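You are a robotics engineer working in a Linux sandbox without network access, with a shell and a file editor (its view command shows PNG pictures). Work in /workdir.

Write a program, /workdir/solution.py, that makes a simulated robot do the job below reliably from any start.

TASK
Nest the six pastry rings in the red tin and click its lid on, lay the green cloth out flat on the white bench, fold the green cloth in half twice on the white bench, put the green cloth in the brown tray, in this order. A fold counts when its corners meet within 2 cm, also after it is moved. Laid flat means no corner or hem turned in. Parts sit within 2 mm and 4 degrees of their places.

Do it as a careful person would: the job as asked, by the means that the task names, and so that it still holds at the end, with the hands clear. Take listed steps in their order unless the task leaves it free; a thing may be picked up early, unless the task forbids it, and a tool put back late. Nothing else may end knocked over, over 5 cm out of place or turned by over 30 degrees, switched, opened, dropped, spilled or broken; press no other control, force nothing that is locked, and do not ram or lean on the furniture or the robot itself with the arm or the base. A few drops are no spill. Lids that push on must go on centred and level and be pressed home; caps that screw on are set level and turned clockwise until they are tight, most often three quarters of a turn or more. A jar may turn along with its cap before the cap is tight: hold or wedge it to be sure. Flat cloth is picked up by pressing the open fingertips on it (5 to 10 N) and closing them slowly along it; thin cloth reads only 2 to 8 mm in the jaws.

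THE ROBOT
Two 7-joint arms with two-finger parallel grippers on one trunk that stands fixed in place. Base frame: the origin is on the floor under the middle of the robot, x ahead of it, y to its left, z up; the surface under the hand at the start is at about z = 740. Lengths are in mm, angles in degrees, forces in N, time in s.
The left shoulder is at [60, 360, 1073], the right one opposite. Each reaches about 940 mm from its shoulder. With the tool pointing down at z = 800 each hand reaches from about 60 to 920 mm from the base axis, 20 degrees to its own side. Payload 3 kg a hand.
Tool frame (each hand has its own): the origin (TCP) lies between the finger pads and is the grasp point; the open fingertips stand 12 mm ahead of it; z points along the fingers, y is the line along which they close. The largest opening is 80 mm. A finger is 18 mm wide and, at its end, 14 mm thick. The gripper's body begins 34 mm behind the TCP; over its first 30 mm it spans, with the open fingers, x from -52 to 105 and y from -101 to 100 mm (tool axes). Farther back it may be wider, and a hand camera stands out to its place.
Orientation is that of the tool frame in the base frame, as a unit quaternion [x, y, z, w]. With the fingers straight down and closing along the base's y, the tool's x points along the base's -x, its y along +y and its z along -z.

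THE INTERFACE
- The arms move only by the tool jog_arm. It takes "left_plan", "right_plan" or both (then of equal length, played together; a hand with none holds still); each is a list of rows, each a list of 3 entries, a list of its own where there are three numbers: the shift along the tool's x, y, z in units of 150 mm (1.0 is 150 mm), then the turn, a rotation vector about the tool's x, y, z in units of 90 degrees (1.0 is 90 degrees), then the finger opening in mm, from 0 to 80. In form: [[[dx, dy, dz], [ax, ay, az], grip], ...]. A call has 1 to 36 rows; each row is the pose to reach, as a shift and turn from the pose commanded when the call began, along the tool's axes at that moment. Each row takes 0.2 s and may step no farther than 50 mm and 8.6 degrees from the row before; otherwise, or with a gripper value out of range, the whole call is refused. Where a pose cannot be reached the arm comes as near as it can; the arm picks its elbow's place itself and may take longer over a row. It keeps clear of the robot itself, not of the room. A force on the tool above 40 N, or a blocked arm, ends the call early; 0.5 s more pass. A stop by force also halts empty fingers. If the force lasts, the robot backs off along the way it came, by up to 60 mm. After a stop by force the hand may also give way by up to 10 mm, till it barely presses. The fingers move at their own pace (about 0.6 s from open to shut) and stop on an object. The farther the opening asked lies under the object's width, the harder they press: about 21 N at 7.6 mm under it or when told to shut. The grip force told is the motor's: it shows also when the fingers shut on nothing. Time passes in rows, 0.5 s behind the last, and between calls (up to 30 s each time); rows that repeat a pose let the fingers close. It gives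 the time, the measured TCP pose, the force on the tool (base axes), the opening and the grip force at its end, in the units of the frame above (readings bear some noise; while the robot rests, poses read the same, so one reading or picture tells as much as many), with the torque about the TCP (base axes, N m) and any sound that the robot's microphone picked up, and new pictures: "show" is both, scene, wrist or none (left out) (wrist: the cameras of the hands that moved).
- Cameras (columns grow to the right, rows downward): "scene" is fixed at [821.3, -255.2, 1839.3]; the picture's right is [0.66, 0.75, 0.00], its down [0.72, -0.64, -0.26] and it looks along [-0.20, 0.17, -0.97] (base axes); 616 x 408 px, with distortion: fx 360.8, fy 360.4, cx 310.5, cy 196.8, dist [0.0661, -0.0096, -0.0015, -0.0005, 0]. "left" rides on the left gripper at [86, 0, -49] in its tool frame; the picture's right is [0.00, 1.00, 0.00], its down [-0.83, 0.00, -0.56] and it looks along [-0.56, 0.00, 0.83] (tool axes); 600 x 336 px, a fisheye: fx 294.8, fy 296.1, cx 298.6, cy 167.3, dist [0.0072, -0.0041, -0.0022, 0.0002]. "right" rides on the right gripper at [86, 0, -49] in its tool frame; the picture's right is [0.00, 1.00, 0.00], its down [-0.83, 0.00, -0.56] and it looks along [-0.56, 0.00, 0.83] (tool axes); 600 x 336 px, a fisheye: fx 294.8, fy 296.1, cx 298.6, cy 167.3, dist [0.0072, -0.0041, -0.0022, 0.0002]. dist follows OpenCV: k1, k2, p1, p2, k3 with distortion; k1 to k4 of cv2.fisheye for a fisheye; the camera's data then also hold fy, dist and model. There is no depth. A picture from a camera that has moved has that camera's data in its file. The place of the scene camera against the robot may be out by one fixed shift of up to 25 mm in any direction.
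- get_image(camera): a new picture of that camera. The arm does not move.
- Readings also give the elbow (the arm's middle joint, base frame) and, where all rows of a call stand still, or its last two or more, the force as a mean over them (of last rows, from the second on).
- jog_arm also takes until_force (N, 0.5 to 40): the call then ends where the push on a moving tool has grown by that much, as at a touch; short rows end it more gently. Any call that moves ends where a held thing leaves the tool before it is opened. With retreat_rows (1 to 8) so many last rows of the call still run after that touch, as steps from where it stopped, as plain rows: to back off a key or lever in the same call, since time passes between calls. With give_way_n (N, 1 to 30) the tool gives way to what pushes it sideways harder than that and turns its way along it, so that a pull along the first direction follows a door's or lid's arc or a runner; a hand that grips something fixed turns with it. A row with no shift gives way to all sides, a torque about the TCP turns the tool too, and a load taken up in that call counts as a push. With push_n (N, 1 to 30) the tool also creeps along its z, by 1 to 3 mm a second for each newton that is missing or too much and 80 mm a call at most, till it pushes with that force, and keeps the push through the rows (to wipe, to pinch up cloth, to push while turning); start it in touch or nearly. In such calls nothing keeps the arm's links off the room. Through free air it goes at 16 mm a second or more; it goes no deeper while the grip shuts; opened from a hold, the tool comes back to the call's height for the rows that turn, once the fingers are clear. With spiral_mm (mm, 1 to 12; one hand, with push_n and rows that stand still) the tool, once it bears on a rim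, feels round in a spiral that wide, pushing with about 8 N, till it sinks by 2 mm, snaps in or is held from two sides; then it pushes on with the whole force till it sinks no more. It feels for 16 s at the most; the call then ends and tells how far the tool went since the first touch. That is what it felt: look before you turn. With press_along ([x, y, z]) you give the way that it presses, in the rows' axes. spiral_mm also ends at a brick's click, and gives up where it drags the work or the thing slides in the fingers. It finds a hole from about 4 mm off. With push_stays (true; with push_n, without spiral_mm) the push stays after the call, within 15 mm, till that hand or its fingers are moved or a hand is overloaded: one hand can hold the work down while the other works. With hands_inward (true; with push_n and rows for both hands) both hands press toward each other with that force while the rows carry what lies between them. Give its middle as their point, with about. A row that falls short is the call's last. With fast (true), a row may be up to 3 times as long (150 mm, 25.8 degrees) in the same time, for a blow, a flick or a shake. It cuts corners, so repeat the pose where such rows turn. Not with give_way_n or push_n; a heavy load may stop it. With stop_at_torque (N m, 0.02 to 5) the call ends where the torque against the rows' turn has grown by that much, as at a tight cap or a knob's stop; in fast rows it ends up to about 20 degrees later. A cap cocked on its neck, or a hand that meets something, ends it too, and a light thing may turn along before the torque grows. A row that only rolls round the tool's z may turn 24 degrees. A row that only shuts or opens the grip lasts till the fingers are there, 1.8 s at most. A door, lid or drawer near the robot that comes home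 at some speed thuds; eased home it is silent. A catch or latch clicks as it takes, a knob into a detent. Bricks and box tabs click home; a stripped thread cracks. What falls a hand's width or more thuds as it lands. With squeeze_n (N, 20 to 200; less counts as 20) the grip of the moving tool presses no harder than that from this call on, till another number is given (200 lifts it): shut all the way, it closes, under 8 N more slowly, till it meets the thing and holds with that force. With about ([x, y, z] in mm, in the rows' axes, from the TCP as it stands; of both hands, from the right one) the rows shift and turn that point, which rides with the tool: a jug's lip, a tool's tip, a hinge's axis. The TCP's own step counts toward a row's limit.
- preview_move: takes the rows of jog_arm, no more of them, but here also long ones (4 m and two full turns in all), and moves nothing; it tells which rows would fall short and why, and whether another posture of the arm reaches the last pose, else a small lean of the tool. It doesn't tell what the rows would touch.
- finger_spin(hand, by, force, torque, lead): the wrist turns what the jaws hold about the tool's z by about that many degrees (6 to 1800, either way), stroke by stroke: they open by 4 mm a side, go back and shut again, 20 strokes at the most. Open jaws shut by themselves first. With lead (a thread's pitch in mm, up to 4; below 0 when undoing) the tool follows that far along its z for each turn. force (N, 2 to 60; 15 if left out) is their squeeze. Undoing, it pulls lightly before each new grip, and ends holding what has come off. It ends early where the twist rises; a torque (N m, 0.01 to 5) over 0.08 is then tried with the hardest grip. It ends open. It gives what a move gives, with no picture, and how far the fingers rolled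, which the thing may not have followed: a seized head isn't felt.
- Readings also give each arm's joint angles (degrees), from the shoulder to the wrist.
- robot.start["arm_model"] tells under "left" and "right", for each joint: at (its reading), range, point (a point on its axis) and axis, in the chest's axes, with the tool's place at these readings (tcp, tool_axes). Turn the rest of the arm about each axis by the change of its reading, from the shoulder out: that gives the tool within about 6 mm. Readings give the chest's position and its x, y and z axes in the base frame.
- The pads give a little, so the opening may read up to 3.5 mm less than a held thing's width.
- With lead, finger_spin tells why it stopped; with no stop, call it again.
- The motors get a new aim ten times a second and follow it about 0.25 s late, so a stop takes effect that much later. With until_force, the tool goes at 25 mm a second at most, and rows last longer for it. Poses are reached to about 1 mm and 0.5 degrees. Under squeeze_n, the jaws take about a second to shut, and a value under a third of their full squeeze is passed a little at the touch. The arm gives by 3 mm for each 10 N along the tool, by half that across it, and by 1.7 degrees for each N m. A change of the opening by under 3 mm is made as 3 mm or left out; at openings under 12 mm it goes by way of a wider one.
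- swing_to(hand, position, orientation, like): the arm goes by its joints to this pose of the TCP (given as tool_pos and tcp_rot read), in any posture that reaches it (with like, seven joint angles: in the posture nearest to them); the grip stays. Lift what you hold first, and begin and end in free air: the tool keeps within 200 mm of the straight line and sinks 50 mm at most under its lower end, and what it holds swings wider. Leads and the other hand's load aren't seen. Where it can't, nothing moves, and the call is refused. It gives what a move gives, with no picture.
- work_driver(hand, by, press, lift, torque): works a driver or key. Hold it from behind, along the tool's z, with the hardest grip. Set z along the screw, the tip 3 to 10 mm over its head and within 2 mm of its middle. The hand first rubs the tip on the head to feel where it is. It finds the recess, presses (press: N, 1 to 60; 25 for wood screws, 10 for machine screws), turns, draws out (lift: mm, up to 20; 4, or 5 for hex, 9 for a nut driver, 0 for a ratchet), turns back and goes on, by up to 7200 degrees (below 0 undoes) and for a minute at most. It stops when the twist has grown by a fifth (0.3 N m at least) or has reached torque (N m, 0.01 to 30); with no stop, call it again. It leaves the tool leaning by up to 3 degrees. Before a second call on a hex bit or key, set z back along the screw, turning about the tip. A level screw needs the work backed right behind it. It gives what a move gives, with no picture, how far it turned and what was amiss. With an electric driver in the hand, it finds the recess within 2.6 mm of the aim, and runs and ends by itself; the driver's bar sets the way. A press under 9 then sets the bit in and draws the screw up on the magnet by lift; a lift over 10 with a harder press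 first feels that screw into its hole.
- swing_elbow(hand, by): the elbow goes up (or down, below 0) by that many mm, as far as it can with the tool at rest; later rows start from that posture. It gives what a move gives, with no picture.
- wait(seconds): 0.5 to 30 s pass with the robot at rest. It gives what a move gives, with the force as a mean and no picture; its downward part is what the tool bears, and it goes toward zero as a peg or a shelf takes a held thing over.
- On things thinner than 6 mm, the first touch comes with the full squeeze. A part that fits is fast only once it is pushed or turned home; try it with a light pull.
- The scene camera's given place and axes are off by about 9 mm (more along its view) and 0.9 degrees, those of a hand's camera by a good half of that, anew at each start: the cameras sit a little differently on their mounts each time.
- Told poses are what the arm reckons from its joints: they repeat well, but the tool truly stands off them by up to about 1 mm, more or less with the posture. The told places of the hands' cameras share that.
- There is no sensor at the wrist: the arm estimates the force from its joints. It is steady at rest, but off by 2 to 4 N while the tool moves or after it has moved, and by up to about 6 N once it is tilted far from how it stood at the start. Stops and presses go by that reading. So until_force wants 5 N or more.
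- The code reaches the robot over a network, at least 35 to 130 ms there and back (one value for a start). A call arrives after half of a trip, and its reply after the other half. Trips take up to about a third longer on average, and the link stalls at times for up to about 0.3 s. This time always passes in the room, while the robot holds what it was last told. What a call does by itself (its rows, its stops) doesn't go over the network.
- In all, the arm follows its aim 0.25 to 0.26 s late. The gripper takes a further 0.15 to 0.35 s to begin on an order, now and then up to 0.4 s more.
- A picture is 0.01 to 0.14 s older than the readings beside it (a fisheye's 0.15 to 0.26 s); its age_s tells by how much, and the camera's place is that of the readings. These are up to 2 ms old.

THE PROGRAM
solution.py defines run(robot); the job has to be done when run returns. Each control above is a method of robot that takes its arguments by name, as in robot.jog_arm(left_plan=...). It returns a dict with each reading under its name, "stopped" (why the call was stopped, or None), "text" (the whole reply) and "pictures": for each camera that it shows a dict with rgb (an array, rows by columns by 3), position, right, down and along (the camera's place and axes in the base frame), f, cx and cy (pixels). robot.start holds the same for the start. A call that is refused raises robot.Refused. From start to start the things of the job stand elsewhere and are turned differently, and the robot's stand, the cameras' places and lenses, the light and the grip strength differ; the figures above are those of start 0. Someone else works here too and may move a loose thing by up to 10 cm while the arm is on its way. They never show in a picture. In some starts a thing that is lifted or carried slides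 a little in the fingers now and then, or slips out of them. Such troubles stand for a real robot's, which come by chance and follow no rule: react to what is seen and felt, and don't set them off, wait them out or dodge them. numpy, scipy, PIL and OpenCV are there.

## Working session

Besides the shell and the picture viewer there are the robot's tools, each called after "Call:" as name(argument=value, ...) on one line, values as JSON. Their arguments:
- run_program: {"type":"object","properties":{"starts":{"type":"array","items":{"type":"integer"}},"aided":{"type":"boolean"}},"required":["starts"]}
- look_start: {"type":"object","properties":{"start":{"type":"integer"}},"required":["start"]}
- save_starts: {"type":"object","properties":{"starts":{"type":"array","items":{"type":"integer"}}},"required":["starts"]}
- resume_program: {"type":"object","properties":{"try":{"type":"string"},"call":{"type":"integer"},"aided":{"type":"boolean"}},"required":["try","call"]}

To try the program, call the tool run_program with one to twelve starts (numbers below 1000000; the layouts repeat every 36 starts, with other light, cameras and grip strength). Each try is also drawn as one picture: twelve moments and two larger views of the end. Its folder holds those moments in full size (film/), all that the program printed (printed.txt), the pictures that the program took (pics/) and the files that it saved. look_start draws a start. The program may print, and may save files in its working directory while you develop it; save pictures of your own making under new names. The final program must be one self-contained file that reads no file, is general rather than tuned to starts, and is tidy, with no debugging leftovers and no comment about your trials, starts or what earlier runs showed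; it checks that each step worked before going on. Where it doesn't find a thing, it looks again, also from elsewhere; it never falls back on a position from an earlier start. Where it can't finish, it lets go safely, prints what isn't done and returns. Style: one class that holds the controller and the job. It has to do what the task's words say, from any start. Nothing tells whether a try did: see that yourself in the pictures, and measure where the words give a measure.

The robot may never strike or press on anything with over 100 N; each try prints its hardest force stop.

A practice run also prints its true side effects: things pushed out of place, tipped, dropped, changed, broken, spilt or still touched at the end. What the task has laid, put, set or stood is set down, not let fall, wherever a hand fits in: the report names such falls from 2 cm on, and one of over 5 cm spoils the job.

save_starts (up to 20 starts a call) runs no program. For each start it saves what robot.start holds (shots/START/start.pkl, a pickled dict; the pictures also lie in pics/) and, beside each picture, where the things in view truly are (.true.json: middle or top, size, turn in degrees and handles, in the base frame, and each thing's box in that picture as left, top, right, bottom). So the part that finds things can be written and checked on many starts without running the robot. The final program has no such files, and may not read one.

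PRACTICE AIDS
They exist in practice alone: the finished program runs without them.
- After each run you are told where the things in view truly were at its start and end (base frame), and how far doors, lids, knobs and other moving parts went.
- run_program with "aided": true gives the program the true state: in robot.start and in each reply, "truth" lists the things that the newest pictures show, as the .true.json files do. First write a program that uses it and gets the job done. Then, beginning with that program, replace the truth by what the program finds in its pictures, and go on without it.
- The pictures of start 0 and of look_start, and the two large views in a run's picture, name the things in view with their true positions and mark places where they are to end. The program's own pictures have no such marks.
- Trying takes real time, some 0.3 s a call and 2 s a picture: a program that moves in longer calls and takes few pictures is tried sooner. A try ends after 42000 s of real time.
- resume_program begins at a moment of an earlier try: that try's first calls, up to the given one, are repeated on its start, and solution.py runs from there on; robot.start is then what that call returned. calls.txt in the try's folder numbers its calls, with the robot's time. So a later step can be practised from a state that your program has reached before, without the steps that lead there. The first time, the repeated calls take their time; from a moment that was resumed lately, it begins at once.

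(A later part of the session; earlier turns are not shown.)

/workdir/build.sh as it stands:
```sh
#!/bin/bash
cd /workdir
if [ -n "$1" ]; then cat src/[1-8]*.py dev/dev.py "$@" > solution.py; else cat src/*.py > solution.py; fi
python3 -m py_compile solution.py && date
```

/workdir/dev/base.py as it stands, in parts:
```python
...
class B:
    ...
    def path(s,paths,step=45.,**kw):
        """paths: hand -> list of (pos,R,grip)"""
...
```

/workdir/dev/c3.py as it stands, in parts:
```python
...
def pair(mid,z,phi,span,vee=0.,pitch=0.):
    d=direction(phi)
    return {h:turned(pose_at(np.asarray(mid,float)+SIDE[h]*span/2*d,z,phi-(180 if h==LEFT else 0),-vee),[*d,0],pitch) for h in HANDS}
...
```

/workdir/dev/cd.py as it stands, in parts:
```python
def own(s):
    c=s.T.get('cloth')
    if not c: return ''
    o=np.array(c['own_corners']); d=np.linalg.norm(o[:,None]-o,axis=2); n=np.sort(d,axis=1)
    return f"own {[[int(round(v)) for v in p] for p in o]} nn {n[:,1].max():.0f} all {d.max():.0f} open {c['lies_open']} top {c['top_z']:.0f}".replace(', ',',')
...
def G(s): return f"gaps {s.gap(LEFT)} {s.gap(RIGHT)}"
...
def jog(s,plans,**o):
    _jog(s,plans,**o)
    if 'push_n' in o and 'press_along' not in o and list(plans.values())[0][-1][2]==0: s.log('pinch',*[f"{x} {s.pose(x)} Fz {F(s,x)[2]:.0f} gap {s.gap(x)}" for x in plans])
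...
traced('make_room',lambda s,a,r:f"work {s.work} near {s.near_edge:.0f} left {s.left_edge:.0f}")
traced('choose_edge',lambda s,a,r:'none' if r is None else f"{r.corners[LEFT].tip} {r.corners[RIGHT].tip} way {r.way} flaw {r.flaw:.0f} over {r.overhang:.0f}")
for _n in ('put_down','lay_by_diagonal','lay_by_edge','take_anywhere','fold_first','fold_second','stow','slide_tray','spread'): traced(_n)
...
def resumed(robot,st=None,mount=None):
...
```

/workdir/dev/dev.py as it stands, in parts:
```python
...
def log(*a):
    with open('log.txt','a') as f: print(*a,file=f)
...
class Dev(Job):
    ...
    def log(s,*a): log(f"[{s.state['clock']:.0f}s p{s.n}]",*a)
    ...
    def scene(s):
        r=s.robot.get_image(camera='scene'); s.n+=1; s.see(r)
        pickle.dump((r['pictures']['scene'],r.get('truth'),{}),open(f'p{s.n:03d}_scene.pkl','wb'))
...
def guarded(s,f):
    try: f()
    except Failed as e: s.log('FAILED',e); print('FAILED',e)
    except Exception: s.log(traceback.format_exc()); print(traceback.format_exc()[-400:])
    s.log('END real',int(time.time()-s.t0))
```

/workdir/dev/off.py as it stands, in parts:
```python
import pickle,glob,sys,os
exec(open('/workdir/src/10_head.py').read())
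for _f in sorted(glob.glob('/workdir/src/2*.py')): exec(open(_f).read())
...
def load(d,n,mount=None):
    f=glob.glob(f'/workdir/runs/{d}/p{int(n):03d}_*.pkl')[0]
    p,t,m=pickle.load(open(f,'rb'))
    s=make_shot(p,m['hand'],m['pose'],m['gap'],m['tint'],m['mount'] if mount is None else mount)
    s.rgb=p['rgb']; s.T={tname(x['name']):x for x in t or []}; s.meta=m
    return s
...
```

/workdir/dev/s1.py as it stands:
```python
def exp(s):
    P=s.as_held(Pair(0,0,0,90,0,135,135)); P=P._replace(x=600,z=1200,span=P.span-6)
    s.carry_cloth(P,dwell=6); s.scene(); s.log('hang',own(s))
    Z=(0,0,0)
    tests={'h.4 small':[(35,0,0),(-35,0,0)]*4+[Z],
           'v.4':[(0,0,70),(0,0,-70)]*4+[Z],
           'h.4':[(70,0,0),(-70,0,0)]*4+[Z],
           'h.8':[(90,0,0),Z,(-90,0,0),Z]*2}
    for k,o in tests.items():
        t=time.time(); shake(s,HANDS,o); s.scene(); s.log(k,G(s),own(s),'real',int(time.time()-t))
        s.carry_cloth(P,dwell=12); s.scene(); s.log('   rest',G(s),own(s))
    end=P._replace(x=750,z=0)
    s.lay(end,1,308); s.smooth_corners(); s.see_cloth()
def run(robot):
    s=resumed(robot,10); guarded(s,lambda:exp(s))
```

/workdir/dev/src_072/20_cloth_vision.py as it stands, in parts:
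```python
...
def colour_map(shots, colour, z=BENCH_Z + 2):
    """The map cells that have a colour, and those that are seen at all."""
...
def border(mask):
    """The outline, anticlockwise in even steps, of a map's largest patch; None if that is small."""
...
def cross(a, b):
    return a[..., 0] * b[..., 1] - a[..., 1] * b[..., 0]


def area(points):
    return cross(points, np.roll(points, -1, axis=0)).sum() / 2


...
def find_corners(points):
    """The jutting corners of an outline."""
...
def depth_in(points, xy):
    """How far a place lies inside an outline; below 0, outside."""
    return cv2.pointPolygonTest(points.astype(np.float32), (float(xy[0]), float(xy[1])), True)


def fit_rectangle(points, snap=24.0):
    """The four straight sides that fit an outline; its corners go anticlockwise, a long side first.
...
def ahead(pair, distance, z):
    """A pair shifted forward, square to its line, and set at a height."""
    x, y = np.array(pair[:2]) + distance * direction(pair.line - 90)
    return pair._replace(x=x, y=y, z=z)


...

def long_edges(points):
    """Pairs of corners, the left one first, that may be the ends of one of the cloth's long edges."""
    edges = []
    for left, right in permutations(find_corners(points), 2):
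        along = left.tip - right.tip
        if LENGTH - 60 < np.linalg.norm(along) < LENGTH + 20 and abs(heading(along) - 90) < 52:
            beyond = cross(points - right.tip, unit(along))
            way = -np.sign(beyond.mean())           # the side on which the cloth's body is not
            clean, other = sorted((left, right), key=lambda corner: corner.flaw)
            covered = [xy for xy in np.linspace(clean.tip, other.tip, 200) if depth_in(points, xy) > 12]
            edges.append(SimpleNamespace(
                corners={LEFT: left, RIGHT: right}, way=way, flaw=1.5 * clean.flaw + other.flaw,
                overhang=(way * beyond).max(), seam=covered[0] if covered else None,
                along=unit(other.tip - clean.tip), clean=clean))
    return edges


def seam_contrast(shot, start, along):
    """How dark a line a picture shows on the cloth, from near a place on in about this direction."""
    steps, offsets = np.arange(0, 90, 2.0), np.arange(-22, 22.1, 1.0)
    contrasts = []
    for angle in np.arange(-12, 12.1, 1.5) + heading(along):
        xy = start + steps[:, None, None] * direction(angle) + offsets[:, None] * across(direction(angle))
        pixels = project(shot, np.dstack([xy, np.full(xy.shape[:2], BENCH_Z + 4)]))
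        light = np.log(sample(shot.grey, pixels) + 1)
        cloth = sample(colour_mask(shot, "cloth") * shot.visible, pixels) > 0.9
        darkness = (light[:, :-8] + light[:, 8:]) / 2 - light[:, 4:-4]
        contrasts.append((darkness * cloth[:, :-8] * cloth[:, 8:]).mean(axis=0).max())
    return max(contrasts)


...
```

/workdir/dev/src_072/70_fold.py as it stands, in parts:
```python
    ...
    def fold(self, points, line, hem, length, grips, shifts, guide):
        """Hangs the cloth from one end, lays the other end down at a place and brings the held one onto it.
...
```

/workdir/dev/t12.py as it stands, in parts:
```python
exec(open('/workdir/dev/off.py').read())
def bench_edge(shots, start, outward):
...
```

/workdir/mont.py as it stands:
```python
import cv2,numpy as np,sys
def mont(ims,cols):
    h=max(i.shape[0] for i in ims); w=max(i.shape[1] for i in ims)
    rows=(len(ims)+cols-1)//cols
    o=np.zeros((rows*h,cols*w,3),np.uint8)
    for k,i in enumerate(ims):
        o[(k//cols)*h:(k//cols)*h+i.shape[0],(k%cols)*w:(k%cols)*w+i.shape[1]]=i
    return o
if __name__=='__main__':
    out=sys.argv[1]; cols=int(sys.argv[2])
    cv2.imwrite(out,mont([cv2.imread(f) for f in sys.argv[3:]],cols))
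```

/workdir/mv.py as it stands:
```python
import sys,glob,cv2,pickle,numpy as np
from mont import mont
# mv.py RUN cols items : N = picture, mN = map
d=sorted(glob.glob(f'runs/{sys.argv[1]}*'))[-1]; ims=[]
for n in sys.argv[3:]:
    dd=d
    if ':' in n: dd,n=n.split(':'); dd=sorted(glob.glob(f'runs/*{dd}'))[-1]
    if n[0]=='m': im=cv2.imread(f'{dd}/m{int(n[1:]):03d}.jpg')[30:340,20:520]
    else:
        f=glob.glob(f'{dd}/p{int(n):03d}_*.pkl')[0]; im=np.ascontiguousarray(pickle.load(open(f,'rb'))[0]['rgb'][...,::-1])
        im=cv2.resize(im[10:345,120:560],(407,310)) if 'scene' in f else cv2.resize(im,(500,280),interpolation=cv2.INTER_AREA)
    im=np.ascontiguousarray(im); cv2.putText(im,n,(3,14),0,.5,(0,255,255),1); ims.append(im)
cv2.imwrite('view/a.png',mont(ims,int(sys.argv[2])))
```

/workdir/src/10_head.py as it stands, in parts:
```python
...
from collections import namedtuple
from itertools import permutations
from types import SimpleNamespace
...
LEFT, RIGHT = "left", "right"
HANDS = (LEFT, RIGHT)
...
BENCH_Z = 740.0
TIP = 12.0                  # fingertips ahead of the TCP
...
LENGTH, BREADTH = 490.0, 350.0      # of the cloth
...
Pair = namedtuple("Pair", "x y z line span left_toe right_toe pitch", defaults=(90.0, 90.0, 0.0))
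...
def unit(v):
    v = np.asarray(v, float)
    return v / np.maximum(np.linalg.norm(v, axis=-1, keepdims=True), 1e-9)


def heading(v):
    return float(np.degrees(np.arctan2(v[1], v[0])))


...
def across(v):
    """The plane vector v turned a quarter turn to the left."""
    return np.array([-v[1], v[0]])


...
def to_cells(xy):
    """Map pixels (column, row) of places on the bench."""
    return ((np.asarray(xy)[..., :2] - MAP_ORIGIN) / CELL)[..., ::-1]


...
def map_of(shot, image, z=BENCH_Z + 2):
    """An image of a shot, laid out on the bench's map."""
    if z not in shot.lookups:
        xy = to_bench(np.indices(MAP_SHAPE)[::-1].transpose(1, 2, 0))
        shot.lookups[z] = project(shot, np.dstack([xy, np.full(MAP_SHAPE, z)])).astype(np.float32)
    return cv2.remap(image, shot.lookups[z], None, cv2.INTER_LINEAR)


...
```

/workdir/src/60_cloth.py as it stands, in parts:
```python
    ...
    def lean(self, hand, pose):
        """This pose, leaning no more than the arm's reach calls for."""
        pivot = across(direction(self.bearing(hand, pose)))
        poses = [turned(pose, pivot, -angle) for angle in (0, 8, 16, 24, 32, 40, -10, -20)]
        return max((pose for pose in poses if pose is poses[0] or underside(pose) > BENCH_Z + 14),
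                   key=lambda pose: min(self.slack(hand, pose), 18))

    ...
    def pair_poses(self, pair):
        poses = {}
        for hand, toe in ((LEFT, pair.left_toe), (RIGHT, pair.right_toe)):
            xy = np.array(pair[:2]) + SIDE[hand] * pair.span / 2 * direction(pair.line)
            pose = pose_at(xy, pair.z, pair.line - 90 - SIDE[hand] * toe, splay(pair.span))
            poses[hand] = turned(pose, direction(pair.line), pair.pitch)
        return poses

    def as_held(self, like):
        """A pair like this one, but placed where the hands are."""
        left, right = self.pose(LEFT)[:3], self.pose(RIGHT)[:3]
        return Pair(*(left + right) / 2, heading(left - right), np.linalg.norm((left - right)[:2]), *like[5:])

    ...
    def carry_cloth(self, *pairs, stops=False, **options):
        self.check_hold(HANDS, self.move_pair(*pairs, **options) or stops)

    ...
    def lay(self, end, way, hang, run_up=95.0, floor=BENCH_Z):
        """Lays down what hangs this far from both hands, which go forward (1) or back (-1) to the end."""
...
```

```bash
cd /workdir && cut -c1-220 runs/074_start10/log.txt; python3 mv.py 074 5 2 3 4 5 6 7 8 9 10 m12
```

```text
[709s p2] hang own [[603,-212,1195],[602,-215,922],[602,254,888],[608,246,1203]] nn 315 all 558 open 0.13 top 1215
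[712s p3] h.4 small gaps 2.4 2.6 own [[604,-212,1193],[604,-199,928],[609,251,888],[609,246,1202]] nn 314 all 554 open 0.14 top 1213 real 17
[715s p4]    rest gaps 2.4 2.6 own [[603,-211,1195],[605,-214,912],[604,256,889],[608,246,1204]] nn 315 all 558 open 0.13 top 1215
[718s p5] v.4 gaps 2.4 2.6 own [[603,-211,1196],[583,-220,906],[602,257,890],[609,245,1205]] nn 315 all 559 open 0.13 top 1214 real 23
[721s p6]    rest gaps 2.4 2.6 own [[602,-211,1193],[607,-212,906],[604,258,889],[607,244,1204]] nn 315 all 559 open 0.13 top 1211
[725s p7] h.4 gaps 2.4 2.6 own [[601,-211,1194],[619,-156,906],[652,246,894],[606,245,1204]] nn 313 all 549 open 0.12 top 1212 real 27
[728s p8]    rest gaps 2.4 2.6 own [[603,-210,1195],[602,-210,907],[609,259,892],[608,245,1206]] nn 314 all 558 open 0.13 top 1213
[731s p9] h.8 gaps 2.6 2.6 own [[599,-208,1201],[487,-207,933],[512,251,902],[603,244,1211]] nn 322 all 555 open 0.38 top 1219 real 18
[734s p10]    rest gaps 2.6 2.6 own [[607,-212,1190],[586,-208,900],[612,259,884],[613,246,1199]] nn 315 all 562 open 0.13 top 1208
[743s p10] lay gaps 2.6 2.6 [ 751.2  224.5  763.2 -135.1   -0.     0.4] [ 750.2 -188.1  762.8  134.9    0.1   -0. ]
[767s p11] cloth_outline area 164 (777,-219 a50 b5) (778,254 a93 b2) (439,277 a87 b4)
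      mid [600.   27.5] ax 88 L [462.6 489.1] B [339.8 343.7] rough 26 blunt 39
      own [[772,-220,749],[478,-167,741],[437,277,741],[781,254,751]] nn 345 all 599 open 0.94 top 759
[769s p12] cloth_outline area 163 (777,-218 a48 b6) (789,256 a74 b5) (439,278 a88 b4)
      mid [602.3  28.6] ax 87 L [464.8 489.5] B [350.5 342.7] rough 26 blunt 39
      own [[772,-220,749],[478,-167,741],[437,277,741],[781,254,751]] nn 345 all 599 open 0.94 top 759
[769s p12] END real 344
```

View /workdir/view/a.png

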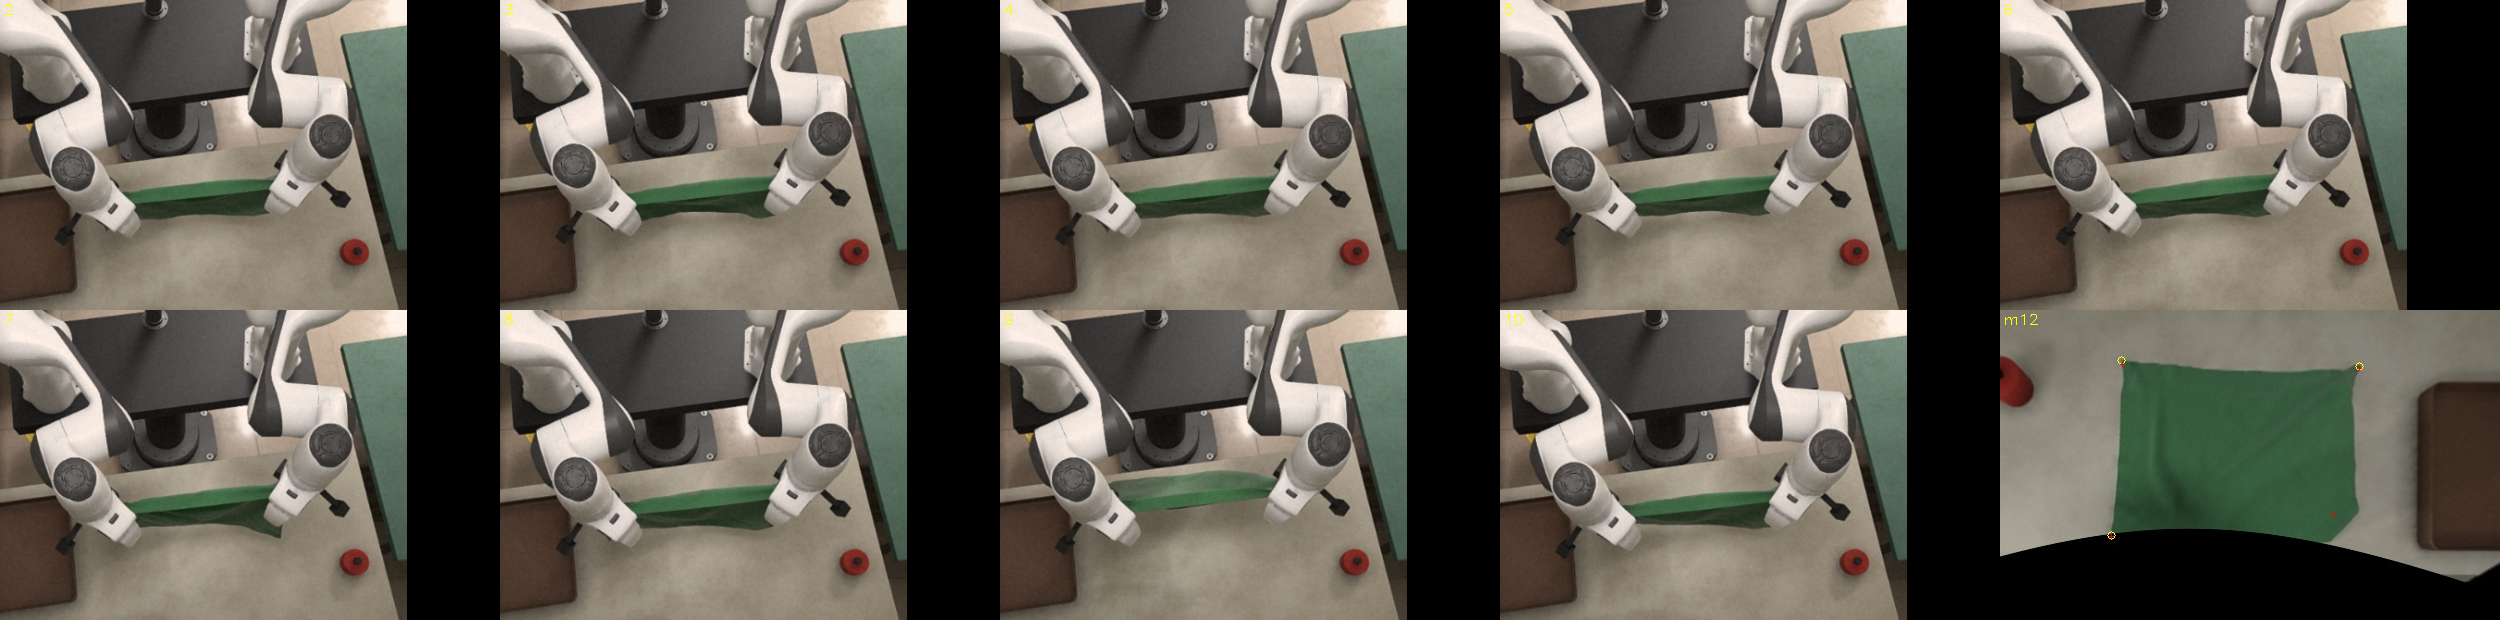

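```bash
cd /workdir && sed -n '378,402p' runs/074_start10/calls.txt | cut -c1-100; python3 -c "import numba" 
```

```text
378 702.2 s jog_arm
379 705.0 s jog_arm
380 706.5 s jog_arm
381 706.6 s get_image
382 709.2 s jog_arm
383 709.2 s get_image
384 711.7 s jog_arm
385 711.7 s get_image
386 714.9 s jog_arm
387 714.9 s get_image
388 717.9 s jog_arm
389 718.0 s get_image
390 721.1 s jog_arm
391 721.2 s get_image
392 725.2 s jog_arm
393 725.2 s get_image
394 728.4 s jog_arm
395 728.4 s get_image
396 731.0 s jog_arm
397 731.0 s get_image
398 734.2 s jog_arm
399 734.2 s get_image
400 737.2 s jog_arm
401 742.8 s jog_arm
402 744.1 s jog_armTraceback (most recent call last):
  File "<string>", line 1, in <module>
    import numba
ModuleNotFoundError: No module named 'numba'
```

```bash
cd /workdir && cat > dev/chain.py <<'E'
import numpy as np,cv2
def sim(rows,L=.308,N=12,drag=3.6,lin=.5,dt=.002,tail=1.,z0=0):
    rows=np.vstack([[0,z0],rows])/1000.; T=.2*(len(rows)-1)+tail; l=L/N
    p=np.c_[np.zeros(N+1),rows[0,1]-l*np.arange(N+1)]; v=np.zeros_like(p); a=rows[0].copy(); b=a.copy(); out=[]; touch=None
    for k in range(int(T/dt)):
        t=k*dt; aim=np.array([np.interp(t,.2*np.arange(len(rows)),rows[:,i]) for i in (0,1)])
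        a+=(aim-a)*dt/.06; b+=(a-b)*dt/.06
        tg=np.gradient(p,axis=0); tg/=np.linalg.norm(tg,axis=1,keepdims=True); n=tg[:,::-1]*[1,-1]; vn=(v*n).sum(1,keepdims=True)
        v+=dt*([0,-9.81]-drag*vn*abs(vn)*n-lin*v); q=p+v*dt; q[0]=b
        d=np.diff(p,axis=0); d/=np.linalg.norm(d,axis=1,keepdims=True); w=np.r_[0,np.ones(N-1),2]
        A=np.diag(w[:-1]+w[1:]); o=-w[1:-1]*(d[:-1]*d[1:]).sum(1); A+=np.diag(o,1)+np.diag(o,-1)
        for _ in range(2):
            lam=np.linalg.solve(A,np.linalg.norm(np.diff(q,axis=0),axis=1)-l)[:,None]*d
            q[:-1]+=w[:-1,None]*lam; q[1:]-=w[1:,None]*lam
            pen=np.maximum(-q[:,1],0); q[:,1]+=pen; dx=q[:,0]-p[:,0]; q[:,0]-=np.sign(dx)*np.minimum(abs(dx),.5*pen)
        v=(q-p)/dt; p=q
        if touch is None and p[:,1].min()<=1e-5:
            e=p[-1]-p[-3]; touch=(round(t,2),round(np.degrees(np.arctan2(-e[0],-e[1]))),round(v[-1,0]*1000),round(p[-1,0]*1000),int(p[:,1].argmin()))
        if k%50==0: out.append(p.copy())
    return touch,out
def draw(outs):
    im=np.full((330*len(outs),1100,3),255,np.uint8)
    for j,o in enumerate(outs):
        for i,p in enumerate(o): cv2.polylines(im,[(p*[700,-700]+[450,330*j+320]).astype(np.int32)],False,(int(255*(1-i/len(o))),0,int(255*i/len(o))),1)
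    cv2.imwrite('/workdir/view/a.png',im)
if __name__=='__main__':
  for drag in (2,5):
    for name,xs in {'none':[0],'half':[-90,-180],'1.5 T.8':[90,180,90,0],'2 T.8':[-90,-180,-90,0,-90,-180],'T1.2':[-70,-140,-210],'1.5 T1.2':[70,140,210,140,70,0],'T1':[-80,-160,-160,-80,0,0,-80,-160],'1.5 T1':[80,160,160,80,0],'2 T1':[-80,-160,-160,-80,0,-20,-100,-170]}.items():
      r=[]
      for dx,dz in ((85,60),(70,85),(50,100)):
        z0=335; rows=[[x,z0] for x in xs]+[[xs[-1]+dx*k,z0-dz*k] for k in (1,2)]; rows+=[[rows[-1][0]+60,rows[-1][1]-50]]
        r.append(sim(np.array(rows,float),z0=z0,drag=drag,tail=.4)[0])
      print(drag,name,r)
E
time python3 dev/chain.py
```

```text
2 none [(0.41, 0, 0, 0, 12), (0.37, 0, 0, 0, 12), (0.35, 0, 0, 0, 12)]
2 half [(0.87, 87, 674, -210, 11), (0.57, -1, -883, -167, 12), (0.56, -7, -871, -149, 12)]
2 1.5 T.8 [(1.01, -5, -1088, 26, 12), (0.99, -16, -1139, 68, 12), (0.98, -22, -877, 82, 12)]
2 2 T.8 [(1.43, -30, -947, -107, 12), (1.42, -32, -1153, -73, 12), (1.41, -35, -563, -62, 12)]
2 T1.2 [(1.04, 86, 797, -234, 11), (0.81, 3, -362, -261, 12), (0.77, 2, -234, -245, 12)]
2 1.5 T1.2 [(1.65, 91, 983, -19, 11), (1.57, 66, 375, -104, 12), (1.43, 7, -70, -97, 12)]
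2 T1 [(2.08, 81, 677, -188, 11), (2.02, 86, 614, -259, 11), (1.81, 19, -688, -246, 12)]
2 1.5 T1 [(1.48, 79, 663, -29, 11), (1.42, 85, 430, -99, 11), (1.16, 3, -1041, -17, 12)]
2 2 T1 [(2.07, 81, 983, -198, 11), (2.01, 82, 599, -268, 11), (1.87, 28, -220, -300, 12)]
5 none [(0.41, 0, 0, 0, 12), (0.37, 0, 0, 0, 12), (0.35, 0, 0, 0, 12)]
5 half [(0.62, -6, -549, -172, 12), (0.58, -10, -536, -138, 12), (0.56, -14, -297, -127, 12)]
5 1.5 T.8 [(1.02, -13, -839, 52, 12), (1.0, -23, -605, 82, 12), (0.99, -28, -916, 95, 12)]
5 2 T.8 [(1.43, -23, -758, -105, 12), (1.41, -31, -167, -78, 12), (1.4, -34, -669, -66, 12)]
5 T1.2 [(1.03, 75, 381, -241, 11), (0.78, -3, -159, -217, 12), (0.76, -3, -274, -208, 12)]
5 1.5 T1.2 [(1.64, 77, 604, -31, 11), (1.39, -1, -349, -24, 12), (1.36, 0, -385, -12, 12)]
5 T1 [(2.06, 78, 524, -193, 11), (1.77, -8, -442, -138, 12), (1.76, -11, -459, -125, 12)]
5 1.5 T1 [(1.46, 78, 432, -33, 11), (1.17, -10, -546, 28, 12), (1.16, -13, -417, 41, 12)]
5 2 T1 [(2.05, 76, 583, -203, 11), (1.77, -4, -605, -166, 12), (1.76, -7, -407, -152, 12)]/workdir/dev/chain.py:8: RuntimeWarning: invalid value encountered in divide
  tg=np.gradient(p,axis=0); tg/=np.linalg.norm(tg,axis=1,keepdims=True); n=tg[:,::-1]*[1,-1]; vn=(v*n).sum(1,keepdims=True)

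real	0m5.438s
user	0m5.505s
sys	0m0.024s
```

```bash
cd /workdir && cat > /tmp/t.py <<'E'
import sys; sys.path.insert(0,'/workdir/dev')
from chain import *
import warnings; warnings.simplefilter('ignore')
def stretch(rows,k):
    r=np.vstack([[0,rows[0][1]],rows]); t=np.arange(1,len(r)*k)/k
    return np.c_[np.interp(t,np.arange(len(r)),r[:,0]),np.interp(t,np.arange(len(r)),r[:,1])]
C={}
for z0 in (345,365):
  for back in ((-70,-140,-210),(-60,-130,-200,-210),(-80,-160)):
    for fw in (((80,25),(160,100),(230,175),(280,230)),((80,45),(160,125),(230,195),(280,245)),((70,10),(150,70),(220,150),(280,220))):
        rows=np.array([[x,z0] for x in back]+[[back[-1]+a,z0-b] for a,b in fw]+[[back[-1]+320,60],[back[-1]+350,22]],float)
        res=[sim(stretch(rows,k),z0=z0,drag=d,tail=.5,N=10,dt=.003) for d in (2,6) for k in (1,1.25)]
        print(z0,back,fw[:2],[(r[0][1],r[0][3]-back[-1]) for r in res],[round((r[1][-1][0,0]-r[1][-1][-1,0])*1000) for r in res])
E
python3 /tmp/t.py
```

```text
345 (-70, -140, -210) ((80, 25), (160, 100)) [(65, 10), (28, 19), (59, -2), (32, 9)] [268, 264, 299, 300]
345 (-70, -140, -210) ((80, 45), (160, 125)) [(72, -19), (26, -12), (65, -25), (29, -17)] [299, 299, 303, 303]
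345 (-70, -140, -210) ((70, 10), (150, 70)) [(49, 24), (19, 53), (45, 12), (25, 37)] [251, 240, 288, 275]
345 (-60, -130, -200, -210) ((80, 25), (160, 100)) [(29, 7), (22, 34), (33, -3), (23, 20)] [269, 262, 299, 290]
345 (-60, -130, -200, -210) ((80, 45), (160, 125)) [(32, -24), (13, 9), (34, -31), (20, -7)] [299, 303, 303, 303]Traceback (most recent call last):
  File "/tmp/t.py", line 13, in <module>
    print(z0,back,fw[:2],[(r[0][1],r[0][3]-back[-1]) for r in res],[round((r[1][-1][0,0]-r[1][-1][-1,0])*1000) for r in res])
                                                                    ~~~~~^^^^^^^^^^^^^^^^^^^^^^^^^^^^^^^^^^^^^
ValueError: cannot convert float NaN to integer
```

```bash
cd /workdir && cat > /tmp/t.py <<'E'
import sys; sys.path.insert(0,'/workdir/dev')
from chain import *
import warnings; warnings.simplefilter('ignore')
def stretch(rows,k):
    r=np.vstack([[0,rows[0][1]],rows]); t=np.arange(1,len(r)*k)/k
    return np.c_[np.interp(t,np.arange(len(r)),r[:,0]),np.interp(t,np.arange(len(r)),r[:,1])]
for z0 in (340,):
  for back in ((-85,-170),(-70,-150),(80,160,80,0),(80,160,160,80,0),(40,100,120,50,-30)):
    for fw in (((80,25),(150,110),(220,190),(275,240)),((80,40),(150,130),(220,205),(275,250)),((70,10),(140,90),(210,180),(275,240))):
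        rows=np.array([[x,z0] for x in back]+[[back[-1]+a,z0-b] for a,b in fw]+[[back[-1]+320,60],[back[-1]+350,22]],float)
        res=[sim(stretch(rows,k),z0=z0,drag=d,tail=.5,N=10,dt=.002) for d in (2,6) for k in (1,1.12,1.25)]
        print(z0,back,fw[:2],[(r[0][1],r[0][3]-back[-1]) for r in res],np.array([(r[1][-1][0,0]-r[1][-1][-1,0])*1000 for r in res]).round())
E
python3 /tmp/t.py
```

```text
340 (-85, -170) ((80, 25), (150, 110)) [(68, -28), (44, -30), (32, -16), (63, -27), (44, -24), (32, -15)] [300. 299. 299. 303. 303. 303.]
340 (-85, -170) ((80, 40), (150, 130)) [(76, -44), (50, -47), (33, -38), (66, -42), (45, -40), (30, -32)] [303. 303. 303. 303. 303. 303.]
340 (-85, -170) ((70, 10), (140, 90)) [(61, -24), (37, -19), (29, 0), (60, -20), (38, -16), (29, -2)] [299. 291. 284. 303. 303. 303.]
340 (-70, -150) ((80, 25), (150, 110)) [(68, -25), (45, -27), (30, -14), (64, -23), (42, -23), (30, -13)] [303. 298. 303. 303. 303. 303.]
340 (-70, -150) ((80, 40), (150, 130)) [(77, -43), (50, -44), (31, -35), (64, -41), (43, -38), (28, -29)] [303. 303. 303. 303. 303. 303.]
340 (-70, -150) ((70, 10), (140, 90)) [(61, -21), (37, -17), (27, 1), (59, -19), (37, -14), (28, -1)] [301. 301. 287. 303. 303. 303.]
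340 (80, 160, 80, 0) ((80, 25), (150, 110)) [(71, -37), (42, -37), (51, -22), (64, -29), (40, -30), (49, -20)] [299. 299. 281. 303. 303. 303.]
340 (80, 160, 80, 0) ((80, 40), (150, 130)) [(74, -53), (46, -56), (61, -37), (67, -42), (33, -41), (55, -37)] [303. 303. 303. 303. 303. 303.]
340 (80, 160, 80, 0) ((70, 10), (140, 90)) [(56, -40), (41, -27), (42, -10), (56, -29), (39, -21), (41, -11)] [299. 300. 275. 303. 303. 303.]
340 (80, 160, 160, 80, 0) ((80, 25), (150, 110)) [(72, -26), (38, -25), (36, -7), (65, -28), (39, -25), (36, -13)] [299. 303. 290. 303. 303. 303.]
340 (80, 160, 160, 80, 0) ((80, 40), (150, 130)) [(75, -46), (38, -46), (43, -27), (67, -44), (33, -40), (41, -31)] [303. 303. 303. 303. 303. 303.]
340 (80, 160, 160, 80, 0) ((70, 10), (140, 90)) [(68, -19), (36, -10), (27, 11), (59, -24), (38, -15), (29, 1)] [299. 288. 277. 303. 303. 303.]
340 (40, 100, 120, 50, -30) ((80, 25), (150, 110)) [(73, -27), (40, -27), (38, -13), (65, -27), (38, -25), (37, -14)] [299. 299. 299. 303. 303. 303.]
340 (40, 100, 120, 50, -30) ((80, 40), (150, 130)) [(75, -47), (40, -47), (44, -33), (66, -44), (30, -38), (41, -32)] [303. 303. 303. 303. 303. 303.]
340 (40, 100, 120, 50, -30) ((70, 10), (140, 90)) [(71, -18), (38, -15), (28, 3), (58, -25), (38, -15), (30, -1)] [299. 303. 283. 303. 303. 303.]
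```

```bash
cd /workdir && cat > /tmp/t.py <<'E'
import sys; sys.path.insert(0,'/workdir/dev')
from chain import *
import warnings; warnings.simplefilter('ignore')
from multiprocessing import Pool
def stretch(rows,k):
    r=np.vstack([[0,rows[0][1]],rows]); t=np.arange(1,len(r)*k)/k
    return np.c_[np.interp(t,np.arange(len(r)),r[:,0]),np.interp(t,np.arange(len(r)),r[:,1])]
def f(a):
    steps,dz=a; z0=335
    xs=np.cumsum([68*v for v in steps]+[68]*5); zs=z0-np.cumsum([0]*(len(steps)-1)+list(dz))
    rows=np.c_[xs,np.maximum(zs,22)]; x0=xs[len(steps)-1]
    res=[sim(stretch(rows,k),z0=z0,drag=d,tail=.5,N=10,dt=.002) for d in (2,6) for k in (1,1.12)]
    return f"{steps} {dz[:3]} {[(r[0][1],int(r[0][3]-x0)) for r in res]} {np.array([(r[1][-1][0,0]-r[1][-1][-1,0])*1000 for r in res]).round()}"
S=[(-1,-1),(1,1,-1,-1),(1,1,1,-1,-1),(1,1,0,-1,-1),(1,1,.5,-1,-1),(-1,-1,1,1,1,-1,-1),(-1,-1,0,1,1,0,-1,-1),(1,1,.4,-1,-1,-.4)]
with Pool(2) as p: print('\n'.join(p.map(f,[(s,dz) for s in S for dz in ((0,40,85,85,65,45),(0,65,85,85,55,45),(0,15,85,85,80,50))])))
E
python3 /tmp/t.py
```

```text
(-1, -1) (0, 40, 85) [(68, -56), (45, -56), (25, -45), (26, -40)] [303. 303. 303. 303.]
(-1, -1) (0, 65, 85) [(5, -21), (15, -46), (-6, 16), (-1, 4)] [303. 303.  nan  nan]
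(-1, -1) (0, 15, 85) [(63, -35), (40, -32), (58, -34), (38, -27)] [303. 303. 301. 303.]
(1, 1, -1, -1) (0, 40, 85) [(72, -67), (44, -69), (-1, -1), (13, -21)] [302. 303. 303. 303.]
(1, 1, -1, -1) (0, 65, 85) [(-5, 29), (15, -42), (-15, 51), (-8, 32)] [303. 303.  nan  nan]
(1, 1, -1, -1) (0, 15, 85) [(63, -51), (40, -42), (59, -40), (36, -33)] [303. 302. 301. 303.]
(1, 1, 1, -1, -1) (0, 40, 85) [(69, -67), (33, -62), (47, -60), (17, -36)] [300. 303. 303. 303.]
(1, 1, 1, -1, -1) (0, 65, 85) [(71, -88), (29, -78), (-11, 38), (-2, 15)] [303. 303.  nan  nan]
(1, 1, 1, -1, -1) (0, 15, 85) [(57, -53), (38, -36), (56, -42), (36, -32)] [303. 301. 301. 303.]
(1, 1, 0, -1, -1) (0, 40, 85) [(71, -60), (32, -56), (59, -60), (23, -43)] [301. 303. 303. 303.]
(1, 1, 0, -1, -1) (0, 65, 85) [(73, -83), (31, -77), (-6, 7), (5, -12)] [302. 303.  nan  nan]
(1, 1, 0, -1, -1) (0, 15, 85) [(67, -37), (33, -27), (60, -38), (33, -27)] [303. 295. 301. 303.]
(1, 1, 0.5, -1, -1) (0, 40, 85) [(71, -64), (33, -59), (55, -62), (20, -41)] [300. 303. 303. 303.]
(1, 1, 0.5, -1, -1) (0, 65, 85) [(71, -86), (30, -78), (-8, 23), (2, 1)] [303. 303.  nan  nan]
(1, 1, 0.5, -1, -1) (0, 15, 85) [(69, -39), (36, -31), (59, -40), (35, -29)] [303. 299. 301. 303.]
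(-1, -1, 1, 1, 1, -1, -1) (0, 40, 85) [(67, -74), (59, -58), (53, -61), (38, -55)] [300. 303. 303. 303.]
(-1, -1, 1, 1, 1, -1, -1) (0, 65, 85) [(70, -93), (50, -90), (-14, 42), (-1, 8)] [303. 303.  nan  nan]
(-1, -1, 1, 1, 1, -1, -1) (0, 15, 85) [(56, -56), (55, -31), (58, -42), (49, -34)] [303. 299. 301. 303.]
(-1, -1, 0, 1, 1, 0, -1, -1) (0, 40, 85) [(72, -57), (52, -51), (60, -60), (49, -54)] [300. 303. 303. 303.]
(-1, -1, 0, 1, 1, 0, -1, -1) (0, 65, 85) [(74, -82), (30, -77), (-5, 2), (2, -25)] [303. 303.  nan 303.]
(-1, -1, 0, 1, 1, 0, -1, -1) (0, 15, 85) [(69, -31), (51, -18), (61, -37), (49, -28)] [303. 300. 301. 303.]
(1, 1, 0.4, -1, -1, -0.4) (0, 40, 85) [(44, -57), (22, -27), (41, -57), (23, -33)] [302. 303. 303. 303.]
(1, 1, 0.4, -1, -1, -0.4) (0, 65, 85) [(38, -85), (25, -53), (21, -68), (20, -47)] [303. 303. 303. 303.]
(1, 1, 0.4, -1, -1, -0.4) (0, 15, 85) [(43, -24), (17, 11), (43, -32), (22, -5)] [296. 264. 303. 300.]
```

```bash
cd /workdir && cat > dev/s1.py <<'E'
def swing(s,end,way,hang):
    def at(d,h): return ahead(end,-way*d,BENCH_Z+h)
    top=hang+28; rear=hang+32
    s.carry_cloth(at(rear-136,top),speed=180,dwell=4)
    st=[(rear-68*k,top) for k in (1,0,0,1,2,2,1,0)]+[(rear-68*k,top-d) for k,d in ((1,20),(2,105),(3,190),(4,255))]+[(30,45)]
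    ps=[s.pair_poses(at(*q)) for q in st]; t=s.state['clock']
    s.jog({h:s.rows(h,[s.lean(h,p[h]) for p in ps]) for h in HANDS},fast=True); s.log('swing took',s.state['clock']-t-.6,'for',len(st)*.2)
    s.scene(); s.log(own(s))
    s.carry_cloth(at(0,TIP+10),speed=120,dwell=1)
def exp(s):
    P=s.as_held(Pair(0,0,0,90,0,135,135)); end=P._replace(x=750,z=0,span=P.span-6)
    swing(s,end,1,308); s.scene(); s.log('landed',G(s),own(s))
    s.carry_cloth(end._replace(x=620,z=900),speed=170)
    s.lay(end,1,308); s.scene(); s.log('plain',G(s),own(s))
def run(robot):
    s=resumed(robot,10); guarded(s,lambda:exp(s))
E
./build.sh dev/cd.py dev/s1.py
```

```text
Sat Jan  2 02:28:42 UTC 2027
```

Call:
resume_program(try="073_start10", call=380, aided=true)

```text
start 10: the program ran to its end; ended at 724 s after 10 calls; force stops 0; side effects: dough cloth is still touched; picture: runs/075_start10/film.png
truly, at the start (base frame, mm): red tin middle [551.0, 470.0, 750.0], turned -122.0 degrees; purple pastry ring middle [628.0, 270.0, 755.0], turned -3.0 degrees; green pastry ring middle [460.0, 323.0, 755.0], turned -12.0 degrees; yellow pastry ring middle [695.0, 429.0, 755.0], turned -149.0 degrees; orange pastry ring middle [437.0, 407.0, 755.0], turned 13.0 degrees; pink pastry ring middle [432.0, 206.0, 755.0], turned -92.0 degrees; teal pastry ring middle [380.0, 103.0, 755.0], turned -109.0 degrees; red tin lid middle [745.0, 139.0, 764.0], turned 72.0 degrees; green cloth middle [676.0, -127.0, 759.0], its own corners [[654.0, 5.0, 741.0], [734.0, -82.0, 741.0], [723.0, -146.0, 759.0], [554.0, -208.0, 743.0]], 24% lying open; white bench top [710.0, -60.0, 740.0], turned -90.0 degrees; shift tray top [570.0, -460.0, 744.0], turned -90.0 degrees
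truly, at the end (base frame, mm): red tin middle [730.0, 468.0, 750.0], turned -122.0 degrees; red tin lid middle [730.0, 468.0, 774.0], turned 102.0 degrees; green cloth middle [596.0, 25.0, 745.0], its own corners [[752.0, -213.0, 755.0], [459.0, -184.0, 742.0], [438.0, 279.0, 741.0], [758.0, 245.0, 768.0]], 87% lying open; white bench top [710.0, -60.0, 740.0], turned -90.0 degrees; shift tray top [570.0, -460.0, 744.0], turned -90.0 degrees; brown tray middle [570.0, -460.0, 755.0], turned -90.0 degrees
```

```bash
cd /workdir && cut -c1-220 runs/075_start10/log.txt
```

```text
[712s p1] swing took 2.9 for 2.6
[712s p2] own [[722,-211,779],[405,-225,741],[408,273,741],[727,245,789]] nn 324 all 578 open 0.87 top 799
[713s p3] landed gaps 2.4 2.6 own [[753,-211,756],[431,-219,741],[437,278,741],[758,245,767]] nn 324 all 582 open 0.88 top 777
[724s p3] lay gaps 2.4 2.6 [ 751.3  226.7  763.8 -135.     0.2    0.2] [ 748.5 -190.2  760.7  135.     0.     0.1]
[724s p4] plain gaps 2.4 2.6 own [[752,-213,755],[459,-184,742],[438,279,741],[758,245,768]] nn 323 all 584 open 0.87 top 775
[724s p4] END real 141
```

```bash
cd /workdir && cp -r src dev/src_075 && python3 - <<'E'
import re
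p='src/20_cloth_vision.py'; s=open(p).read()
a=s.index('def long_edges'); b=s.index('def seam_contrast')
s=s[:a]+'''def corner_at(points, xy, way):
    """The corner of an outline near a place that leads about this way into it, or else its blunt end there."""
    corners = [corner for corner in find_corners(points)
               if corner.angle < 112 and corner.inward @ way > 0.6 and np.linalg.norm(corner.tip - xy) < 45]
    if corners:
        return min(corners, key=lambda corner: np.linalg.norm(corner.tip - xy))
    depth = next((depth for depth in range(-20, 200, 2) if depth_in(points, xy + depth * way) > 0), 200)
    return SimpleNamespace(tip=xy + (depth - 6) * way, inward=way, flaw=15 + abs(depth) / 2)


def edge_between(points, corners):
    """An edge of the cloth; its way is 1 if the cloth lies on the robot's side of it, else -1."""
    left, right = sorted(corners, key=lambda corner: -corner.tip[1])
    return SimpleNamespace(
        corners={LEFT: left, RIGHT: right}, flaw=left.flaw + right.flaw,
        length=np.linalg.norm(left.tip - right.tip), line=heading(left.tip - right.tip),
        way=np.sign(cross(left.tip - right.tip, points.mean(axis=0) - right.tip)))


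def open_edges(points):
    """The long edges of a cloth that lies nearly open."""
    box = fit_rectangle(points, snap=0).corners
    ways = unit(unit(np.roll(box, 1, axis=0) - box) + unit(np.roll(box, -1, axis=0) - box))
    corners = [corner_at(points, xy, way) for xy, way in zip(box, ways)]
    return [edge_between(points, corners[:2]), edge_between(points, corners[2:])]


def crossing_edges(points):
    """The long edges of a cloth that lies folded along its diagonal.

    Each runs from one of two peaks, past the notch between them, to the farther end of the fold.
    """
    hull = cv2.convexHull(points.astype(np.float32))[:, 0].astype(float)
    ends = np.array(max(combinations(hull, 2), key=lambda pair: np.linalg.norm(pair[1] - pair[0])))
    along = unit(ends[1] - ends[0])
    runs, heights = (points - ends.mean(axis=0)) @ along, np.abs(cross(along, points - ends[0]))
    depths = np.array([depth_in(hull, xy) for xy in points]) * (heights > 110) * (np.abs(runs) < 110)
    notch, edges = np.argmax(depths), []
    for end, side in ((ends[0], 1), (ends[1], -1)):
        tall = heights * (side * (runs - runs[notch]) >= 0 if depths[notch] > 8 else 1)
        peak = points[tall > tall.max() - 4].mean(axis=0)
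        inner = points[np.linalg.norm(points - end, axis=1) < 60].mean(axis=0)
        edge = edge_between(points, [corner_at(points, peak, unit(unit(ends - peak).sum(axis=0))),
                                     corner_at(points, end, unit(inner - end))])
        edge.notch, edge.onward = points[notch], unit(unit(end - points[notch]) + unit(points[notch] - peak))
        if tall.max() > 150 and edge.length > 380:
            edges.append(edge)
    return edges


'''+s[b:]
open(p,'w').write(s)
p='src/10_head.py'; s=open(p).read()
s=s.replace('from itertools import permutations','from itertools import combinations')
open(p,'w').write(s)
E
grep -n permutations src/*.py; cat > /tmp/t.py <<'E'
exec(open('/workdir/dev/off.py').read())
import re
ims=[]
for d in sorted(glob.glob('/workdir/runs/073_start*')):
    d=os.path.basename(d); L=open(f'/workdir/runs/{d}/log.txt').read().split('\n'); run=[]
    for i,l in enumerate(L):
        m=re.match(r'\[(\d+)s p(\d+)\] (\w+)',l)
        if not m: continue
        if m[3]=='cloth_outline': run.append((int(m[1]),int(m[2])))
        if m[3]=='choose_edge':
            ns=[n for t,n in run if t>run[-1][0]-9]; sh=[load(d,n) for n in ns]
            mask=colour_map(sh,'cloth')[0]; mask[:,int(to_cells([0,480])[0]):]=0; pts=border(mask); share=area(pts)/LENGTH/BREADTH
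            if share<.38: continue
            es=open_edges(pts) if share>.64 else crossing_edges(pts)
            seam=''
            if int(m[2])==ns[-1]+2 and share<.64:
                ss=[load(d,ns[-1]+k) for k in (1,2)]
                seam=[[round(float(seam_contrast(x,e.notch+10*e.onward,e.onward)),3) for x in ss] for e in es]
            print(d[9:],ns[-1],f'{share:.2f}',[(int(e.length),int(e.line),int(e.way),int(e.flaw)) for e in es],seam)
            im=np.clip(map_of(sh[-1],np.ascontiguousarray(sh[-1].rgb[...,::-1]))*1.3,0,255).astype(np.uint8)
            P=lambda xy:tuple(int(v) for v in to_cells(xy))
            for e in es:
                for c in e.corners.values(): cv2.line(im,P(c.tip),P(c.tip+34*c.inward),(0,0,255),1); q=c.tip+34*c.inward; cv2.line(im,P(q-23*across(c.inward)),P(q+23*across(c.inward)),(0,255,255),1)
                if share<.64: cv2.line(im,P(e.notch+10*e.onward),P(e.notch+40*e.onward),(255,0,0),1)
            im=np.ascontiguousarray(im[:400,130:650][::-1,::-1][45:310,85:430]); cv2.putText(im,f'{d[9:]}:{ns[-1]}',(3,14),0,.5,(0,255,255),1); ims.append(im)
print(len(ims)); cv2.imwrite('view/a.png',cv2.resize(mont(ims[:42],7),None,fx=.8,fy=.8,interpolation=cv2.INTER_AREA))
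E
python3 /tmp/t.py
```

```text
10 49 0.58 [(459, 64, 1, 12), (466, 127, 1, 10)] [[0.01, 0.008], [0.103, 0.076]]
10 55 0.98 [(477, 89, 1, 14), (491, 88, -1, 7)] 
10 67 0.54 [] []
10 72 0.46 [(462, 50, 1, 19), (399, 125, 1, 24)] [[0.124, 0.109], [0.068, 0.064]]
10 78 0.93 [(475, 87, 1, 44), (460, 92, -1, 39)] 
10 82 0.96 [(478, 89, 1, 28), (462, 91, -1, 39)] 
10 86 0.97 [(481, 89, 1, 19), (466, 91, -1, 39)] 
10 93 0.53 [(397, 55, 1, 24), (436, 121, 1, 30)] [[0.114, 0.109], [0.014, 0.013]]
10 96 0.54 [(416, 55, 1, 19), (439, 121, 1, 31)] [[0.242, 0.146], [0.013, 0.015]]
10 102 0.91 [(460, 97, -1, 35), (465, 88, 1, 29)] 
10 106 0.92 [(462, 96, -1, 36), (467, 90, 1, 24)] 
10 110 0.90 [(461, 97, -1, 35), (478, 89, 1, 18)] 
10 114 0.93 [(461, 97, -1, 37), (490, 89, 1, 23)] 
13 56 0.53 [(445, 62, 1, 18), (456, 126, 1, 25)] [[0.166, 0.199], [0.007, 0.008]]
13 65 0.47 [(416, 63, 1, 45), (440, 146, 1, 25)] 
13 68 0.49 [(415, 60, 1, 34), (480, 121, 1, 28)] [[0.009, 0.009], [0.116, 0.096]]
13 73 0.49 [(413, 64, 1, 72), (479, 122, 1, 33)] [[0.008, 0.008], [0.101, 0.063]]
13 79 0.83 [(459, 87, 1, 29), (489, 87, -1, 16)] 
13 83 0.81 [(471, 87, 1, 54), (479, 88, -1, 46)] 
13 87 0.88 [(494, 87, 1, 36), (490, 89, -1, 19)] 
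13 94 0.55 [(464, 63, 1, 30), (455, 122, 1, 33)] [[0.012, 0.01], [0.063, 0.013]]
13 100 0.87 [(495, 91, -1, 11), (466, 91, 1, 36)] 
13 103 0.90 [(453, 89, -1, 31), (497, 89, 1, 13)] 
13 107 0.96 [(489, 91, -1, 13), (501, 90, 1, 14)] 
15 60 0.48 [(446, 64, 1, 53), (444, 116, 1, 25)] [[0.007, 0.008], [0.099, 0.08]]
15 65 0.49 [(459, 67, 1, 44), (436, 118, 1, 25)] [[0.006, 0.005], [0.135, 0.11]]
15 71 0.79 [(439, 87, 1, 29), (438, 91, -1, 44)] 
15 75 0.81 [(453, 89, -1, 40), (466, 92, 1, 29)] 
15 79 0.83 [(445, 87, -1, 44), (477, 91, 1, 19)] 
15 95 0.48 [(411, 59, 1, 49), (410, 115, 1, 56)] 
3 55 0.54 [(474, 63, 1, 29), (424, 124, 1, 36)] [[0.013, 0.014], [0.129, 0.113]]
3 60 0.41 [(398, 63, 1, 44), (424, 115, 1, 32)] 
3 63 0.48 [(393, 58, 1, 43), (448, 116, 1, 39)] [[0.033, 0.035], [0.086, 0.039]]
3 77 0.55 [(428, 58, 1, 59), (464, 118, 1, 30)] [[0.015, 0.01], [0.128, 0.097]]
3 83 0.93 [(494, 90, -1, 10), (464, 92, 1, 37)] 
3 87 0.98 [(490, 90, -1, 7), (477, 90, 1, 21)] 
3 99 0.54 [] 
3 102 0.53 [(459, 64, 1, 58), (446, 125, 1, 41)] [[0.197, 0.162], [0.018, 0.018]]
34 54 0.56 [(470, 55, 1, 21), (460, 118, 1, 27)] [[0.478, 0.263], [0.01, 0.018]]
34 60 0.93 [(453, 87, 1, 17), (493, 91, -1, 7)] 
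34 66 0.45 [(428, 66, 1, 45), (398, 121, 1, 50)] 
34 69 0.50 [(469, 63, 1, 31), (397, 123, 1, 45)] 
34 72 0.53 [(459, 63, 1, 48), (401, 125, 1, 23)] 
34 73 0.54 [(463, 62, 1, 33), (395, 125, 1, 22)] 
34 88 0.53 [(436, 56, 1, 39), (457, 115, 1, 30)] [[0.197, 0.21], [0.018, 0.011]]
45
```

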